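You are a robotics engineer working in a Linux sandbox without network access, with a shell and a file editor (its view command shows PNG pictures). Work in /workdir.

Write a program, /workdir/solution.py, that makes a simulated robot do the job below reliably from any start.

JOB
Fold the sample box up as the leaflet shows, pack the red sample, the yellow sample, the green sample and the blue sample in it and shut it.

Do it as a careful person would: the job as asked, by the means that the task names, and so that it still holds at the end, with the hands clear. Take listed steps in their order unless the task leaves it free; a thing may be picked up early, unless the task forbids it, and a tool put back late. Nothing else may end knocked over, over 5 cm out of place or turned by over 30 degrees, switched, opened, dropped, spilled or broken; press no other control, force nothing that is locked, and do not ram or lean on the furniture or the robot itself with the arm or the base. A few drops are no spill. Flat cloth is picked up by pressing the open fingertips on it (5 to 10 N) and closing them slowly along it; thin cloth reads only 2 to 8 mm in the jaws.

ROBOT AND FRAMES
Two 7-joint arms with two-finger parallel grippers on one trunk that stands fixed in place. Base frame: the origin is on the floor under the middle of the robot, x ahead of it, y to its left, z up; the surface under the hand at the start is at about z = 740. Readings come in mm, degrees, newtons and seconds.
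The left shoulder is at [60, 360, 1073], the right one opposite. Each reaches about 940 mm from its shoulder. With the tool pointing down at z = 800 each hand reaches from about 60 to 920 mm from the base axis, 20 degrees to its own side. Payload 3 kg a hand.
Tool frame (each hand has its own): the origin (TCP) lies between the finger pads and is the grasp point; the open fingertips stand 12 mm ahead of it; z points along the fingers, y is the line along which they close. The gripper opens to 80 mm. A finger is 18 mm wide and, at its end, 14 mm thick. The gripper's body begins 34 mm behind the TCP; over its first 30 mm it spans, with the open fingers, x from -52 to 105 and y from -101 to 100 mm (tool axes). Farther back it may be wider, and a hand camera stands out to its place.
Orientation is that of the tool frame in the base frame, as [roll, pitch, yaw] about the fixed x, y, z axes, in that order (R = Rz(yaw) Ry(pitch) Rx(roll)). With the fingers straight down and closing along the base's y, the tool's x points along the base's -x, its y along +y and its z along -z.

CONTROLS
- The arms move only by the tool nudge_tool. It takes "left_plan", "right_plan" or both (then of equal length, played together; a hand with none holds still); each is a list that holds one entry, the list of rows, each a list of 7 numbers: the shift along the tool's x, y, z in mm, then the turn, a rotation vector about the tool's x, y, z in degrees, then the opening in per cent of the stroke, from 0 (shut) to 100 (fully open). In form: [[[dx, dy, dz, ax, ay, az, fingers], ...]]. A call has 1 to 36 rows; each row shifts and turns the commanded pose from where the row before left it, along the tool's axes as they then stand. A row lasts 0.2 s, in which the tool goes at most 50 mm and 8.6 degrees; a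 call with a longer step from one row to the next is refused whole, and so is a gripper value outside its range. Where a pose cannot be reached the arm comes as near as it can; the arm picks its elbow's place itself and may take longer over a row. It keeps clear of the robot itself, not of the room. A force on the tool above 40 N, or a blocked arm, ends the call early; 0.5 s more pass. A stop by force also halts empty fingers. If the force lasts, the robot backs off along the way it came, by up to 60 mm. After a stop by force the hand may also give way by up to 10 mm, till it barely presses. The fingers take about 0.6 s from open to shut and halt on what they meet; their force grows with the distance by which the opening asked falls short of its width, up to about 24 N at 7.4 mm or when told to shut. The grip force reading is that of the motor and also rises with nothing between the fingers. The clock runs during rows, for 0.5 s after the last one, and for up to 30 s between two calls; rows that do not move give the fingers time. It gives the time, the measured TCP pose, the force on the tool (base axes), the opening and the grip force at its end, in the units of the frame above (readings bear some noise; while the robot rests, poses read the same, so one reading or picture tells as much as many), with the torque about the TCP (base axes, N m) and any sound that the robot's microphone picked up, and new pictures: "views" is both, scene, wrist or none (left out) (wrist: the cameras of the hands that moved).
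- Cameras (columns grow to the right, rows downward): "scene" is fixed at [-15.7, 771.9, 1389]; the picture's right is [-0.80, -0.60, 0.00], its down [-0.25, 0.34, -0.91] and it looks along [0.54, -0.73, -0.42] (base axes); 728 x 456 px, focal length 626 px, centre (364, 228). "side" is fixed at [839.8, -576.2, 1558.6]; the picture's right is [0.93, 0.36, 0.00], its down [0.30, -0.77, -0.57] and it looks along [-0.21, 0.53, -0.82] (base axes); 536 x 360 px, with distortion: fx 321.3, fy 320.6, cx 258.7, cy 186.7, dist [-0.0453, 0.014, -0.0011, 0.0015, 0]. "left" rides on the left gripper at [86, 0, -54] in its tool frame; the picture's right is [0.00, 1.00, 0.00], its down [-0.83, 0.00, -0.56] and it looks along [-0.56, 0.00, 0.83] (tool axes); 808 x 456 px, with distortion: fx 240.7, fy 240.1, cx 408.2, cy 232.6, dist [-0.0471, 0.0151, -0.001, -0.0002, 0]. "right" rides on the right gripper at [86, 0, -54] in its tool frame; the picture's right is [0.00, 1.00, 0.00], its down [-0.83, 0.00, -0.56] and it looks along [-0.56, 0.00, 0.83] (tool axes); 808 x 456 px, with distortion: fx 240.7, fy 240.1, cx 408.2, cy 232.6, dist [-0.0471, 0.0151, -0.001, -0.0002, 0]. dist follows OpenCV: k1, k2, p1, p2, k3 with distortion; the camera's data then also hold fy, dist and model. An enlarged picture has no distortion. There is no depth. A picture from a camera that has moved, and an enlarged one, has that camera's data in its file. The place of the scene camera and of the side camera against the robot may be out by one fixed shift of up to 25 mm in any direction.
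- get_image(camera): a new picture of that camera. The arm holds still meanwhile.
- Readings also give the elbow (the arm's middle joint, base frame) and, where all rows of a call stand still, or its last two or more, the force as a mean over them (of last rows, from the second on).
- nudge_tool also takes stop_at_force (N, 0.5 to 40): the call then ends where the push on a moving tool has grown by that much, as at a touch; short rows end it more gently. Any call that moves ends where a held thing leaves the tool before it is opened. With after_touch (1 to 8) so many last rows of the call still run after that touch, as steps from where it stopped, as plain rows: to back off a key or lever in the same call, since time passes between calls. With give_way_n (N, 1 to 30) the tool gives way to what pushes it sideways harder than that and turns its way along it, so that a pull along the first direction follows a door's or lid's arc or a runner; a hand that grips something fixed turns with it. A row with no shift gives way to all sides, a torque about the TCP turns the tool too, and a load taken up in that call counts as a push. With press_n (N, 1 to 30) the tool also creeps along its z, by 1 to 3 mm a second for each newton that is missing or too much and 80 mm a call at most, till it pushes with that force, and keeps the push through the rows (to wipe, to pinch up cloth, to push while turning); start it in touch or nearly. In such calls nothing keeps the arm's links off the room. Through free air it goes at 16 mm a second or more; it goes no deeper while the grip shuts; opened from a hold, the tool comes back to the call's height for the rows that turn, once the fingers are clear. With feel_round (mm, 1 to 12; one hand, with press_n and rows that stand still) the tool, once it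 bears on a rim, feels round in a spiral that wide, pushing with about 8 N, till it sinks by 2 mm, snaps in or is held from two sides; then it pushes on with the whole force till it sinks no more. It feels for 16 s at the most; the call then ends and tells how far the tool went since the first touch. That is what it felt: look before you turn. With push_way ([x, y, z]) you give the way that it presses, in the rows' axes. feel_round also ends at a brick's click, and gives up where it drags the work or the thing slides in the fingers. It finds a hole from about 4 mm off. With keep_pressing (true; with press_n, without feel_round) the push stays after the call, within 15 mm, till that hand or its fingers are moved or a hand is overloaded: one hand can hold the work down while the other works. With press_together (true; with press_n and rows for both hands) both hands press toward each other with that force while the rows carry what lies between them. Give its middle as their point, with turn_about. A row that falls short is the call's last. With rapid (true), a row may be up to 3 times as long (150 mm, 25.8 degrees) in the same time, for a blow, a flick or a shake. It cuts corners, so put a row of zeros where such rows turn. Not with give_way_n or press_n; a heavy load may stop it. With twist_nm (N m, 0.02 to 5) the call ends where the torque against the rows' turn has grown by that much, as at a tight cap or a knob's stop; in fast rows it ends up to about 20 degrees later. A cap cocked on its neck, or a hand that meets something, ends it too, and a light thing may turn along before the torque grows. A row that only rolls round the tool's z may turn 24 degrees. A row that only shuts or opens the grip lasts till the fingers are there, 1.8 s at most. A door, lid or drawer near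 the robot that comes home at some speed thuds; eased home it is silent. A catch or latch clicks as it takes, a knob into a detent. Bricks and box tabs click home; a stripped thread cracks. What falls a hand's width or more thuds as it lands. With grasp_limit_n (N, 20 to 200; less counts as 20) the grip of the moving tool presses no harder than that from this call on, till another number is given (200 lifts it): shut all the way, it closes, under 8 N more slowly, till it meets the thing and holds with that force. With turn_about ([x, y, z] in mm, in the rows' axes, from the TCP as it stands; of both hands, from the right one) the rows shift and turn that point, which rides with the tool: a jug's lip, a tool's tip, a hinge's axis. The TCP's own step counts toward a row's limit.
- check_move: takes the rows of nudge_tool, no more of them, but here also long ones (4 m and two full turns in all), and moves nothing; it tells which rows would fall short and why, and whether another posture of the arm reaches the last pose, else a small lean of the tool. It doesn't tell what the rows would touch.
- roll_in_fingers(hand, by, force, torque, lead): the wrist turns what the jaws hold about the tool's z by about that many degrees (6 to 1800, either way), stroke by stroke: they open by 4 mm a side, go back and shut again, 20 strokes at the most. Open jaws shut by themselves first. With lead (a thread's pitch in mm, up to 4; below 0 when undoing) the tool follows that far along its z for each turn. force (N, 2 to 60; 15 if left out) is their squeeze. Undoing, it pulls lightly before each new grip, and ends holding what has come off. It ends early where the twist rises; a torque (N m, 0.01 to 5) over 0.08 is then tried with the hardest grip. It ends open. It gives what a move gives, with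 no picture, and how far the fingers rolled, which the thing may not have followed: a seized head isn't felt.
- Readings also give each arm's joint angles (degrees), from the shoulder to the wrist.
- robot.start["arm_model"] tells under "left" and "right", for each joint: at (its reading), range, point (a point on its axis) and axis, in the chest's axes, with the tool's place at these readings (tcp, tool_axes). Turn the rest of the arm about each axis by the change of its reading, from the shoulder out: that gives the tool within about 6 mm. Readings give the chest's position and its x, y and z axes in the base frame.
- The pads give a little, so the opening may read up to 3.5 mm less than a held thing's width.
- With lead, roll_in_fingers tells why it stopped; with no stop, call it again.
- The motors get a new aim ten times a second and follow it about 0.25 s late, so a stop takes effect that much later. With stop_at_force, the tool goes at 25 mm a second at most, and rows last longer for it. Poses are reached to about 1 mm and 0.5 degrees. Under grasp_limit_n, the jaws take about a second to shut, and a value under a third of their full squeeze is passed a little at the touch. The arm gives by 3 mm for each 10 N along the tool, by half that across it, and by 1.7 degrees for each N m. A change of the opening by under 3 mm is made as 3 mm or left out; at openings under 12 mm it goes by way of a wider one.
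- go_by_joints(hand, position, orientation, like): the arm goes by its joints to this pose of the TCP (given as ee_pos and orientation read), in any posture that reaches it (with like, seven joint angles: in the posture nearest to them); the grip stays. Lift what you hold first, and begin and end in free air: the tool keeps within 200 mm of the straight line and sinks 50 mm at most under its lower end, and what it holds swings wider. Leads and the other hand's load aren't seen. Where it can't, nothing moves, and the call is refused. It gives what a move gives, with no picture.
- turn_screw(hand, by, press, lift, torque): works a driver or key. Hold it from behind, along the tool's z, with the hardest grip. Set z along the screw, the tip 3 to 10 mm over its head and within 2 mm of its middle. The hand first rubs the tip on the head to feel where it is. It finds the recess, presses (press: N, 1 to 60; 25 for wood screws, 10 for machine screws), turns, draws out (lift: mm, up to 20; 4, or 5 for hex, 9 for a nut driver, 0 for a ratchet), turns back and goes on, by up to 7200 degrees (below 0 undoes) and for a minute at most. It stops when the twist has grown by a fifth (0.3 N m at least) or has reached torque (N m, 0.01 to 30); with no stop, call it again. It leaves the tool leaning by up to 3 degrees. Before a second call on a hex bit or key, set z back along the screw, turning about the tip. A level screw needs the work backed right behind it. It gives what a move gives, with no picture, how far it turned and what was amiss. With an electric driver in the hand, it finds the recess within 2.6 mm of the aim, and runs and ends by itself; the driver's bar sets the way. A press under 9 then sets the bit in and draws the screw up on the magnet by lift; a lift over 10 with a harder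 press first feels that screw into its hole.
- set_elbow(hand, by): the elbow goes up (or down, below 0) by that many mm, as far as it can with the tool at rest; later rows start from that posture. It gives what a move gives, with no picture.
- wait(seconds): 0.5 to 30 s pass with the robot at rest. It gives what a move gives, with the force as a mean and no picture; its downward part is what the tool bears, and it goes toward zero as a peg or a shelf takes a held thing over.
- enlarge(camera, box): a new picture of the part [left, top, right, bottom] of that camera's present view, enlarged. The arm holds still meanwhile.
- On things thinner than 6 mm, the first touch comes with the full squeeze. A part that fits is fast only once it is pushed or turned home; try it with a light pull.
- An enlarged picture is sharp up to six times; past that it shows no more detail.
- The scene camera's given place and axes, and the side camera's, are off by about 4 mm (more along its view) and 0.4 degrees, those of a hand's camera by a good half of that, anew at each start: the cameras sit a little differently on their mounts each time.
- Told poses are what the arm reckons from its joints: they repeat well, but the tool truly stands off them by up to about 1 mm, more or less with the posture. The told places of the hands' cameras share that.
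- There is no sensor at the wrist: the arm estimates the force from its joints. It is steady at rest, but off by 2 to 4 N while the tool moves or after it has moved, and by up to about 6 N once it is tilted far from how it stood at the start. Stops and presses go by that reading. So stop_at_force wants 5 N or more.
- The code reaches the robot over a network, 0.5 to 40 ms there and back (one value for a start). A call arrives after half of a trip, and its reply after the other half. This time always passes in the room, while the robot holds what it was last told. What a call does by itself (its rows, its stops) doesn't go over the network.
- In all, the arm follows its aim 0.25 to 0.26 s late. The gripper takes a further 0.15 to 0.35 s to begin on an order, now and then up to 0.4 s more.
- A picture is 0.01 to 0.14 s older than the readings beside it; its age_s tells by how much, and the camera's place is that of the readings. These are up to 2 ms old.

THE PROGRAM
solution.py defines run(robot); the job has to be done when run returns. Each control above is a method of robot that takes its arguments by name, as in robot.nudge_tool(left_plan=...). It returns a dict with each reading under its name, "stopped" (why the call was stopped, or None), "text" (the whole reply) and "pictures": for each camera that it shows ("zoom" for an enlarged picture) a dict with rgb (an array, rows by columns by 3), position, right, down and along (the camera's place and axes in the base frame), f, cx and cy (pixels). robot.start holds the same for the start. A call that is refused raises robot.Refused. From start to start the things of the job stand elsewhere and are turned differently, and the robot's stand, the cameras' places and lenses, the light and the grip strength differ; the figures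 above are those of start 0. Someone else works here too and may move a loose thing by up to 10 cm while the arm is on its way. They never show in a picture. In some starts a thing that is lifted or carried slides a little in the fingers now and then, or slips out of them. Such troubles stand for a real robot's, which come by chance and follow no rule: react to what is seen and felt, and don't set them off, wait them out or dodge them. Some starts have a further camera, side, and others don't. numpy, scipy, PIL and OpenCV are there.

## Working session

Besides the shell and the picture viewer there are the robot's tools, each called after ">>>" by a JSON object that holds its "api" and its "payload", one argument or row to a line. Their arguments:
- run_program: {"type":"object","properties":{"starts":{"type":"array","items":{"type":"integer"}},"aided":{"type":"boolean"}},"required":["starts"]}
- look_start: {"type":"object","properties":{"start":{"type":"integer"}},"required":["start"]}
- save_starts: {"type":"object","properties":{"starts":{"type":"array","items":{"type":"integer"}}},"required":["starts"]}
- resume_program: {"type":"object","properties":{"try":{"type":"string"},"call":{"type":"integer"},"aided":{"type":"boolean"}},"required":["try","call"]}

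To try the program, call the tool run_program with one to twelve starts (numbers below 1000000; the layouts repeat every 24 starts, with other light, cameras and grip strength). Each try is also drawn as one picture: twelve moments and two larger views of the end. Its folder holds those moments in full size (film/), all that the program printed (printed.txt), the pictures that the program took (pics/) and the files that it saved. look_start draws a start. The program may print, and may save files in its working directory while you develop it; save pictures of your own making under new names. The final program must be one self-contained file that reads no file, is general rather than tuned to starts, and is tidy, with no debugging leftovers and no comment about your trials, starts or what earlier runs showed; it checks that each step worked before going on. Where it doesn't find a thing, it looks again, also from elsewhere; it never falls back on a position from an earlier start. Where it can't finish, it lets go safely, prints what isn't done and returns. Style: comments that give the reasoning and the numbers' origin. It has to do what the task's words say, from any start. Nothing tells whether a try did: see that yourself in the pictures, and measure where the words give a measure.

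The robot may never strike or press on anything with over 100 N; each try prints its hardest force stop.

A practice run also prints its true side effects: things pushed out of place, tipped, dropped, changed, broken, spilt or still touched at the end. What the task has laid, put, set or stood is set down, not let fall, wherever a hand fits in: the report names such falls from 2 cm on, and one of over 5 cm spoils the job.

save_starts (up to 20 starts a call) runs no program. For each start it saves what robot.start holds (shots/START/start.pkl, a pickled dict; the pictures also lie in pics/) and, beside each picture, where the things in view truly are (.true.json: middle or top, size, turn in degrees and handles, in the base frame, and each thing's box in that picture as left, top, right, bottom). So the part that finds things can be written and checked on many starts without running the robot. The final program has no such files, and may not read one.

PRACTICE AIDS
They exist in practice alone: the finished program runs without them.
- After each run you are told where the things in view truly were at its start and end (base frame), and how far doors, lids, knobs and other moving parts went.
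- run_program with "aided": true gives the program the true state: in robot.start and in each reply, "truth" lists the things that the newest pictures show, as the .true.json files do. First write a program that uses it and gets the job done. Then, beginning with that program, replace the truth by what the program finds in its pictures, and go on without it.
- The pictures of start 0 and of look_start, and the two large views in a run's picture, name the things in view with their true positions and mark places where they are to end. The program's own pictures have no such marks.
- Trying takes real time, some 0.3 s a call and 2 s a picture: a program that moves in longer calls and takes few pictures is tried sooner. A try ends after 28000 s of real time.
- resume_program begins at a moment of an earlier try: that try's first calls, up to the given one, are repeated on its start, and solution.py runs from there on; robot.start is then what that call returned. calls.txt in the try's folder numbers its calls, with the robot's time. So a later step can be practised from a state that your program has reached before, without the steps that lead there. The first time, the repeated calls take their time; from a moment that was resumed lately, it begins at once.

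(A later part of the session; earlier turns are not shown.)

```bash
cd /workdir; ls; ls src; wc -l src/*
```

```text
__pycache__
all.sh
core.py
devlib.py
last.sh
lay.py
lib0.py
lib1.py
mk.sh
ortho.py
pics
runs
shots
solution.py
src
start0
steps.py
tools_list.py
v
wrap.txt
00_head.py
10_geometry.py
20_box.py
30_camera.py
40_fit.py
50_samples.py
55_table.py
60_rig.py
65_plan.py
    9 src/00_head.py
   84 src/10_geometry.py
  166 src/20_box.py
   91 src/30_camera.py
  147 src/40_fit.py
  115 src/50_samples.py
   79 src/55_table.py
  219 src/60_rig.py
  204 src/65_plan.py
 1114 total
```

```bash
cd /workdir; cat src/00_head.py src/10_geometry.py src/20_box.py
```

```text
"""Fold the sample box, pack the four samples and shut the lid."""

import re

import cv2
import numpy as np
from scipy import ndimage
from scipy.spatial.transform import Rotation

# ---------------------------------------------------------------------------
# Geometry helpers (mm and degrees throughout)
# ---------------------------------------------------------------------------

X, Y, Z = np.eye(3)
DOWN = np.diag([-1.0, 1.0, -1.0])  # fingers straight down, closing along y


class Trouble(Exception):
    """A step could not be done."""


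def vec(*parts):
    return np.array(parts, float)


def unit(v):
    v = np.asarray(v, float)
    return v / np.linalg.norm(v)


def cos_sin(deg):
    return np.cos(np.radians(deg)), np.sin(np.radians(deg))


def rot(axis, deg):
    x, y, z = unit(axis)
    k = np.array([[0, -z, y], [z, 0, -x], [-y, x, 0]])
    c, s = cos_sin(deg)
    return np.eye(3) + s * k + (1 - c) * k @ k


def wrap(deg, period=360.0):
    return (deg + period / 2) % period - period / 2


def tool(yaw, lean=0.0, toward=X):
    """Fingers down, turned by yaw, then the wrist leant toward a direction."""
    upright = rot(Z, yaw) @ DOWN
    return rot(np.cross(Z, toward), lean) @ upright if lean else upright


def lattice(*ranges):
    """Every combination of these values, one to a row."""
    return np.stack(np.meshgrid(*ranges), -1).reshape(-1, len(ranges))


def sweep(path, start, end, steps):
    """path(*values) at even steps after the start values up to the end."""
    start, end = np.atleast_1d(start), np.atleast_1d(end)
    return [path(*(start + (end - start) * k / steps)) for k in range(1, steps + 1)]


class Solid:
    """A convex prism: an outline in its own x-y plane between two heights."""

    def __init__(self, outline, low, high):
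        outline = np.array(outline, float)
        side = np.roll(outline, -1, 0) - outline
        if np.sum(outline[:, 0] * side[:, 1] - outline[:, 1] * side[:, 0]) < 0:
            outline = outline[::-1]
            side = np.roll(outline, -1, 0) - outline
        out = np.c_[side[:, 1], -side[:, 0]] / np.linalg.norm(side, axis=1)[:, None]
        self.outline = outline
        self.normals = np.vstack([Z, -Z, np.c_[out, np.zeros(len(out))]])
        self.offsets = np.r_[high, -low, np.sum(out * outline, 1)]
        self.cut = np.zeros(len(self.normals), bool)  # faces that are cut edges of card

    def holds(self, points):
        return np.all(points @ self.normals.T <= self.offsets, 1)

    def hit(self, eye, rays):
        """How far along each ray it is entered (inf: missed), and by which face."""
        speed = rays @ self.normals.T
        speed[np.abs(speed) < 1e-9] = 1e-9
        reach = (self.offsets - self.normals @ eye) / speed
        entering = np.where(speed < 0, reach, -np.inf)
        enter = entering.max(1)
        leave = np.where(speed > 0, reach, np.inf).min(1)
        return np.where((enter < leave) & (enter > 0), enter, np.inf), entering.argmax(1)


def block(x0, x1, y0, y1, z0, z1):
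    return Solid([(x0, y0), (x1, y0), (x1, y1), (x0, y1)], z0, z1)
# ---------------------------------------------------------------------------
# The box: a tree of flat panels joined by creases
#
# Box frame: origin on the table under the middle of the base, u along the long
# walls (away from the robot), v toward the front wall, z up. All lengths are
# those of the flat blank, measured in straightened pictures of it.
# ---------------------------------------------------------------------------

CARD = 3.0        # thickness; the creases lie in its middle
HALF_U = 91.5     # creases of the sides
HALF_V = 71.5     # creases of the front and back wall
EAR_V = 68.5      # creases of the ears
WALL = 45.5       # height of the front and back wall, crease to crease
SIDE = 44.6       # a side, crease to edge
WALL_TOP = 6.0    # the strip over which the inner wall rolls
INNER = 43.2      # the inner wall without its tabs
LID_V = -117.2    # crease of the lid
FLAP_V = -249.7   # crease of the lid's flap
LID_U = 87.5      # creases of the lid's wings
FLAP = 37.0       # the flap, crease to edge
RIM = 48.5        # height of the locked front wall


class Panel:
    def __init__(self, parent, hinge, outward, *outlines):
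        self.parent = parent
        self.hinge = vec(*hinge, 0)
        self.axis = np.cross(vec(*outward, 0), Z)
        self.solids = [Solid(o, -CARD / 2, CARD / 2) for o in outlines]


def both_halves(*points):
    return list(points) + [(-u, v) for u, v in reversed(points)]


def make_panels():
    top = HALF_V + WALL
    inner = top + WALL_TOP
    end = inner + INNER
    tabs = [[(s * 32.7, end), (s * 67.5, end), (s * 65.5, end + 3.1), (s * 34.7, end + 3.1)]
            for s in (-1, 1)]
    panels = {
        "base": Panel(None, (0, 0), (0, 1), both_halves((HALF_U, -HALF_V), (HALF_U, HALF_V))),
        "front": Panel("base", (0, HALF_V), (0, 1), both_halves((92.6, HALF_V), (92.6, top))),
        "top": Panel("front", (0, top), (0, 1), both_halves((88.4, top), (88.4, inner))),
        "inner": Panel("top", (0, inner), (0, 1), both_halves((88.4, inner), (85.4, end)), *tabs),
        "back": Panel("base", (0, -HALF_V), (0, -1), both_halves((HALF_U, -HALF_V), (HALF_U, LID_V))),
        "lid": Panel("back", (0, LID_V), (0, -1), both_halves((LID_U, LID_V), (LID_U, FLAP_V))),
        "flap": Panel("lid", (0, FLAP_V), (0, -1), both_halves((81.9, FLAP_V), (70.6, FLAP_V - FLAP))),
    }
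    wing = [(87.5, -122.8), (94.1, -124.2), (101.6, -128.9), (109.4, -137.6),
            (116.7, -148.8), (124.1, -163.4), (124.1, -228.6), (87.5, -242.6)]
    for s in (-1, 1):
        u0, u1 = s * HALF_U, s * (HALF_U + SIDE)
        panels["side", s] = Panel("base", (u0, 0), (s, 0),
                                  [(u0, -EAR_V), (u1, -EAR_V), (u1, EAR_V), (u0, EAR_V)])
        for t, tip in ((1, 127.0), (-1, 120.5)):
            ear = [(94.4, EAR_V), (134.2, EAR_V), (134.2, tip - 20), (124.2, tip), (94.4, tip)]
            panels["ear", s, t] = Panel(("side", s), (0, t * EAR_V), (0, t),
                                        [(s * u, t * v) for u, v in ear])
        panels["wing", s] = Panel("lid", (s * LID_U, 0), (s, 0), [(s * u, v) for u, v in wing])
    return panels


PANELS = make_panels()
SIDES = [("side", s) for s in (-1, 1)]
EARS = [("ear", s, t) for t in (-1, 1) for s in (-1, 1)]
WINGS = [("wing", s) for s in (-1, 1)]


def unfold(angles):
    """Where each panel lies in the box frame: {name: (rotation, shift)}."""
    frames = {None: (np.eye(3), vec(0, 0, CARD / 2))}
    for name, panel in PANELS.items():
        turn, shift = frames[panel.parent]
        own = rot(panel.axis, angles.get(name, 0.0))
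        frames[name] = turn @ own, shift + turn @ (panel.hinge - own @ panel.hinge)
    del frames[None]
    return frames


def on_panel(name, angles, point):
    turn, shift = unfold(angles)[name]
    return turn @ vec(*point) + shift


def in_blank(points):
    return np.any([s.holds(points) for p in PANELS.values() for s in p.solids], 0)


def make_rims(spacing=4.0):
    """Points on the box's edges: panel, point, direction along the edge, face.

    A cut edge has points on both faces (+1, -1), with the card to the left of the
    direction as seen from that face. A crease has them on its axis (face 0), once in
    each direction, since either side of it may turn out to be the box's outline.
    """
    rims = []
    for index, panel in enumerate(PANELS.values()):
        for solid in panel.solids:
            corners = np.c_[solid.outline, np.zeros(len(solid.outline))]
            for k, (a, b) in enumerate(zip(corners, np.roll(corners, -1, 0)), 2):
                count = max(1, int(np.linalg.norm(b - a) / spacing))
                points = a + (np.arange(count)[:, None] + 0.5) / count * (b - a)
                cut = ~in_blank(points + solid.normals[k])
                solid.cut[k] = cut.mean() > 0.5
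                hinged = panel.parent and np.linalg.norm(np.cross(a + b - 2 * panel.hinge, panel.axis)) < 0.1
                for s in (1, -1):
                    rims += [(index, p + s * CARD / 2 * Z, s * unit(b - a), s) for p in points[cut]]
                    rims += [(index, p, s * unit(b - a), 0) for p in points[~cut] if hinged]
    return [np.array(column) for column in zip(*rims)]


RIM_PANEL, RIM_POINT, RIM_ALONG, RIM_FACE = make_rims()


def rims_carried_by(creases):
    """Which rim points move when one of these creases turns."""
    carried = set(creases)
    for name, panel in PANELS.items():
        if panel.parent in carried:
            carried.add(name)
    return np.array([name in carried for name in PANELS])[RIM_PANEL]


class Box:
    """What is known of the box: x, y, z, yaw of its frame and every crease's angle."""

    def __init__(self, state):
        self.state = dict(state)

    def __getitem__(self, key):
        return self.state.get(key, 0.0)

    def changed(self, changes):
        return Box({**self.state, **changes})

    @property
    def axes(self):
        return rot(Z, self["yaw"])

    @property
    def origin(self):
        return vec(self["x"], self["y"], self["z"])

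    def to_base(self, points):
        return np.asarray(points, float) @ self.axes.T + self.origin

    def from_base(self, points):
        return (np.asarray(points, float) - self.origin) @ self.axes

    def frames(self):
        axes = self.axes
        return {name: (axes @ turn, axes @ shift + self.origin)
                for name, (turn, shift) in unfold(self.state).items()}

    def rims(self, which):
        """Base-frame points, edge directions and face normals of these rim points."""
        turns, shifts = (np.array(c)[RIM_PANEL[which]] for c in zip(*self.frames().values()))
        return (np.einsum("nij,nj->ni", turns, RIM_POINT[which]) + shifts,
                np.einsum("nij,nj->ni", turns, RIM_ALONG[which]),
                turns[:, :, 2] * RIM_FACE[which, None])

    def solids(self):
        return [(solid, *frame, name) for name, frame in self.frames().items()
                for solid in PANELS[name].solids]
```

```bash
cd /workdir; cat src/30_camera.py src/40_fit.py
```

```text
# ---------------------------------------------------------------------------
# Hand cameras
# ---------------------------------------------------------------------------

def hand_solids(position, axes, width):
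    """Blocks a little larger than a gripper and its wrist, to tell what it hides."""
    parts = [block(-35, 35, -105, 105, -110, -32), block(-58, 120, -25, 25, -110, -42),
             block(-60, 60, -60, 60, -300, -100)]
    for s in (-1, 1):
        parts.append(block(-12, 12, s * (width / 2 - 2), s * (width / 2 + 17), -10, 15))
        parts.append(block(-13, 13, s * (width / 2 - 2), s * (width / 2 + 30), -36, -4))
    return [(part, axes, position, "hand") for part in parts]


class View:
    """One picture of a hand camera, with the hands as they stood."""

    def __init__(self, picture, mount, own_hand, other_hand):
        self.rgb = picture["rgb"]
        self.height, self.width = self.rgb.shape[:2]
        self.told_eye = vec(*picture["position"])
        told = np.stack([picture[k] for k in ("right", "down", "along")], 1)
        self.told_axes = Rotation.from_matrix(told).as_matrix()
        self.focal = vec(picture["f"], picture.get("fy") or picture["f"])
        self.centre = vec(picture["cx"], picture["cy"])
        self.dist = np.zeros(5) if picture.get("dist") is None else vec(*picture["dist"])
        # Shared by all views of this hand: the camera's shift and turn on its mount,
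        # then the arm's own offset in x and y.
        self.mount = mount
        # The block round the own camera is left out: the eye is inside it.
        own = hand_solids(*own_hand)
        self.hands = [own[0]] + own[3:] + hand_solids(*other_hand)
        # The palest tenth of any picture is card or paper, which gives the white. Card is
        # both bright and colourless; the table is nearly as bright but tinted, so every
        # bit of tint is counted against the brightness.
        smooth = cv2.GaussianBlur(self.rgb.astype(np.float32), (0, 0), 0.7)
        least = smooth.min(2)
        self.colour = smooth / np.median(smooth[least >= np.percentile(least, 90)], 0)
        self.pale = np.maximum(2.5 * self.colour.min(2) - 1.5 * self.colour.max(2), 0)

    def pose(self):
        turn = Rotation.from_rotvec(self.mount[3:6], degrees=True).as_matrix()
        eye = self.told_eye + self.told_axes @ self.mount[:3] + vec(*self.mount[6:], 0)
        return eye, self.told_axes @ turn

    def project(self, points):
        """Pixels of base-frame points; far off the picture if behind the camera."""
        eye, axes = self.pose()
        local = (np.asarray(points, float) - eye) @ axes
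        depth = np.maximum(local[..., 2], 1e-3)
        x, y = np.clip(local[..., 0] / depth, -4, 4), np.clip(local[..., 1] / depth, -4, 4)
        k1, k2, p1, p2, k3 = self.dist
        r2 = x * x + y * y
        radial = 1 + r2 * (k1 + r2 * (k2 + r2 * k3))
        return self.centre + self.focal * np.stack(
            [x * radial + 2 * p1 * x * y + p2 * (r2 + 2 * x * x),
             y * radial + p1 * (r2 + 2 * y * y) + 2 * p2 * x * y], -1)

    def rays(self, pixels):
        matrix = np.array([[self.focal[0], 0, self.centre[0]],
                           [0, self.focal[1], self.centre[1]], [0, 0, 1]])
        flat = cv2.undistortPoints(np.reshape(pixels, (-1, 1, 2)).astype(float), matrix, self.dist)
        return np.c_[flat.reshape(-1, 2), np.ones(len(flat))] @ self.pose()[1].T

    def shows(self, pixels, margin=4):
        return np.all((pixels > margin) & (pixels < vec(self.width, self.height) - 1 - margin), -1)

    def first_hit(self, rays, solids):
        """For each ray: the solid that it meets (-1: none), if at a cut edge, and how far."""
        eye = self.pose()[0]
        nearest = np.full(len(rays), np.inf)
        which, cut = np.full(len(rays), -1), np.zeros(len(rays), bool)
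        for index, (solid, axes, origin, _) in enumerate(solids):
            reach, face = solid.hit((eye - origin) @ axes, rays @ axes)
            closer = reach < nearest
            nearest[closer], which[closer], cut[closer] = reach[closer], index, solid.cut[face[closer]]
        return which, cut, nearest

    def sees(self, points, solids=()):
        """Which points are in the picture and not behind a hand or these solids."""
        points = np.asarray(points, float)
        reach = self.first_hit(points - self.pose()[0], self.hands + list(solids))[2]
        return self.shows(self.project(points)) & (reach > 0.98)


def lookup(image, pixels):
    pixels = np.asarray(pixels, np.float32)
    grid = pixels.reshape(len(pixels), -1, 2)
    values = cv2.remap(image, grid[..., 0], grid[..., 1], cv2.INTER_LINEAR,
                       borderMode=cv2.BORDER_REPLICATE)
    return values.reshape(pixels.shape[:-1] + image.shape[2:])
# ---------------------------------------------------------------------------
# Fitting the box to pictures by its edges
# ---------------------------------------------------------------------------

EDGE_STEP = 0.10  # least fall in paleness over 2 px that counts as an edge; grain gives ~0.03
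ALL_RIMS = np.arange(len(RIM_PANEL))
MOUNT_SPREAD = [3, 3, 3, 0.3, 0.3, 0.3]  # mm and degrees, from the robot's data


class Edges:
    """The rim points where a view should show white card end against something darker."""

    def __init__(self, view, box, which=ALL_RIMS):
        points, along, facing = box.rims(which)
        sight = view.pose()[0] - points
        distance = np.linalg.norm(sight, axis=1)
        crease = RIM_FACE[which] == 0
        # A crease's outline lies half the card's thickness beside its axis.
        beside = np.cross(along, sight)
        beside /= np.linalg.norm(beside, axis=1)[:, None]
        pixels = view.project(points + CARD / 2 * beside * crease[:, None])
        step = view.project(points + along) - view.project(points)
        normals = np.c_[-step[:, 1], step[:, 0]] / (np.linalg.norm(step, axis=1)[:, None] + 1e-9)
        # A face seen flatter than 10 degrees is too thin to give an edge.
        keep = view.shows(pixels, 6) & (crease | (np.sum(sight * facing, 1) > 0.17 * distance))
        if keep.any():
            solids = box.solids() + view.hands
            is_card = np.array([name in PANELS for *_, name in solids] + [False])
            probes = np.vstack([pixels[keep] + d * normals[keep] for d in (-2.0, 0.8, 2.5)])
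            hit, cut, depth = (a.reshape(3, -1) for a in view.first_hit(view.rays(probes), solids))
            own_depth = -sight[keep] @ view.pose()[1][:, 2]
            white = is_card[hit[0]] & ~cut[0] & (np.abs(depth[0] - own_depth) < 12)
            dark = (hit[1:] == -1) | (cut[1:] & ~crease[keep])
            keep[keep] = white & dark.all(0)
        self.view, self.which = view, which[keep]
        self.pixels, self.normals = pixels[keep], normals[keep]

    def search(self, reach):
        """Offset (px) and strength of the best falling edge within reach of each point."""
        if not len(self.which):
            return np.zeros(0), np.zeros(0)
        steps = np.arange(-reach - 1.5, reach + 1.6, 0.5)
        line = self.pixels[:, None] + steps[:, None] * self.normals[:, None]
        aside = self.normals[:, None, ::-1] * vec(1, -1)
        profile = np.mean([lookup(self.view.pale, line + d * aside) for d in (-1.5, 0, 1.5)], 0)
        fall = profile[:, :-4] - profile[:, 4:]
        offsets = steps[2:-2]
        best = 1 + np.argmax(fall[:, 1:-1] * np.exp(-0.5 * (offsets[1:-1] / reach) ** 2), 1)
        before, peak, after = (fall[np.arange(len(best)), best + d] for d in (-1, 0, 1))
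        bend = np.minimum(before - 2 * peak + after, -1e-6)
        return offsets[best] + 0.5 * np.clip(0.5 * (before - after) / bend, -1, 1), peak

    def found(self, reach=2.0):
        offset, strength = self.search(reach)
        return (strength > EDGE_STEP) & (np.abs(offset) < reach + 0.3)


def support(box, views, which=ALL_RIMS, reach=2.0):
    """How many edge points the views bear out, and how many they should show."""
    found = np.concatenate([Edges(view, box, which).found(reach) for view in views])
    return int(found.sum()), len(found)


def merit(box, views, which=ALL_RIMS, reach=2.0):
    """Edges found less half of those missed: shade can hide an edge, but seldom makes one."""
    found, expected = support(box, views, which, reach)
    return found - 0.5 * (expected - found)


def refine(box, views, free, reaches=(8, 5, 3, 2), mounts=(), which=ALL_RIMS):
    """Robust least squares on the edge offsets.

    free maps each value that may change to how far it may well be off, which keeps a
    crease that no picture shows where it was. With mounts, those cameras are fitted too.
    """
    keys = list(free)
    spread = np.r_[[free[k] for k in keys], MOUNT_SPREAD * len(mounts)]
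    values = np.concatenate([[box[k] for k in keys], *(m[:6] for m in mounts)])
    expected = np.r_[values[:len(keys)], np.zeros(6 * len(mounts))]

    def apply(numbers):
        for i, mount in enumerate(mounts):
            mount[:6] = numbers[len(keys) + 6 * i:][:6]
        return box.changed(dict(zip(keys, numbers)))

    for reach in reaches:
        edges = [Edges(view, apply(values), which) for view in views]
        offset, strength = (np.concatenate(c) for c in zip(*(e.search(reach) for e in edges)))

        def across(numbers):
            trial = apply(numbers)
            return np.concatenate([np.sum(e.view.project(trial.rims(e.which)[0]) * e.normals, 1)
                                   for e in edges])

        here = across(values)
        slope = np.stack([across(values + 0.01 * d) - here for d in np.eye(len(values))], 1) / 0.01
        step = np.zeros(len(values))
        for scale in (reach, reach * 0.7, reach * 0.5, reach * 0.5):
            # Neighbouring points share their errors, so each counts as a 2 px measurement.
            weight = 0.25 * (strength > EDGE_STEP) / (1 + ((offset - slope @ step) / scale) ** 2) ** 2
            step = np.linalg.solve(slope.T @ (slope * weight[:, None]) + np.diag(spread ** -2.0),
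                                   slope.T @ (weight * offset) + (expected - values) / spread ** 2)
        values = values + step
    return apply(values)


def scan_crease(box, views, name, low, high):
    """Try a crease's whole range, in steps that move what it carries by about 2.5 mm."""
    which = ALL_RIMS[rims_carried_by([name])]
    panel = PANELS[name]
    lever = np.linalg.norm(np.cross(RIM_POINT[which] - panel.hinge, panel.axis), axis=1).max()
    angles = np.arange(low, high, np.degrees(2.5 / lever))
    scores = [merit(box.changed({name: a}), views, which, 2.5) - 0.02 * abs(a - box[name]) for a in angles]
    return box.changed({name: angles[np.argmax(scores)]})


def search_places(box, view, reach_x, reach_y, reach_yaw, step=8.0):
    """The six likeliest places of the box in one view, by trying a grid of them."""
    smooth = cv2.GaussianBlur(view.pale, (0, 0), 1.2)
    slope = np.stack(np.gradient(smooth)[::-1], -1)
    # Every edge counts alike, so that the table's edge against the floor does not win.
    slope /= np.maximum(np.linalg.norm(slope, axis=2, keepdims=True), EDGE_STEP / 2)
    pixel = np.linalg.norm(view.pose()[0] - box.origin) / view.focal[0]
    slope = cv2.GaussianBlur(slope, (0, 0), 0.4 * step / pixel)
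    shifts = np.array([(x, y, 0) for x in np.arange(-reach_x, reach_x + 1, step)
                       for y in np.arange(-reach_y, reach_y + 1, step)])
    ranked = []
    for yaw in box["yaw"] + np.arange(-reach_yaw, reach_yaw + 1, step / 2.5):
        turned = box.changed({"yaw": yaw})
        which = Edges(view, turned).which
        if not len(which):
            continue
        points, along, _ = turned.rims(which[::len(which) // 100 + 1])
        pixels = view.project(points + shifts[:, None])
        way = view.project(points + along + shifts[:, None]) - pixels
        here = lookup(slope, pixels)
        fall = (here[..., 0] * way[..., 1] - here[..., 1] * way[..., 0]) / (np.linalg.norm(way, axis=2) + 1e-9)
        scores = np.mean(fall * view.shows(pixels), 1)
        x, y, _ = box.origin + shifts[scores.argmax()]
        ranked.append((scores.max(), turned.changed({"x": x, "y": y})))
    return [place for _, place in sorted(ranked, key=lambda r: -r[0])[:6]]


def relocate(box, views, reach_x, reach_y, reach_yaw):
    places = [refine(place, views, {"x": 10, "y": 10, "yaw": 4}, (12, 8, 5, 3))
              for place in search_places(box, views[0], reach_x, reach_y, reach_yaw)]
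    return max(places + [box], key=lambda place: merit(place, views, reach=4.0))
```

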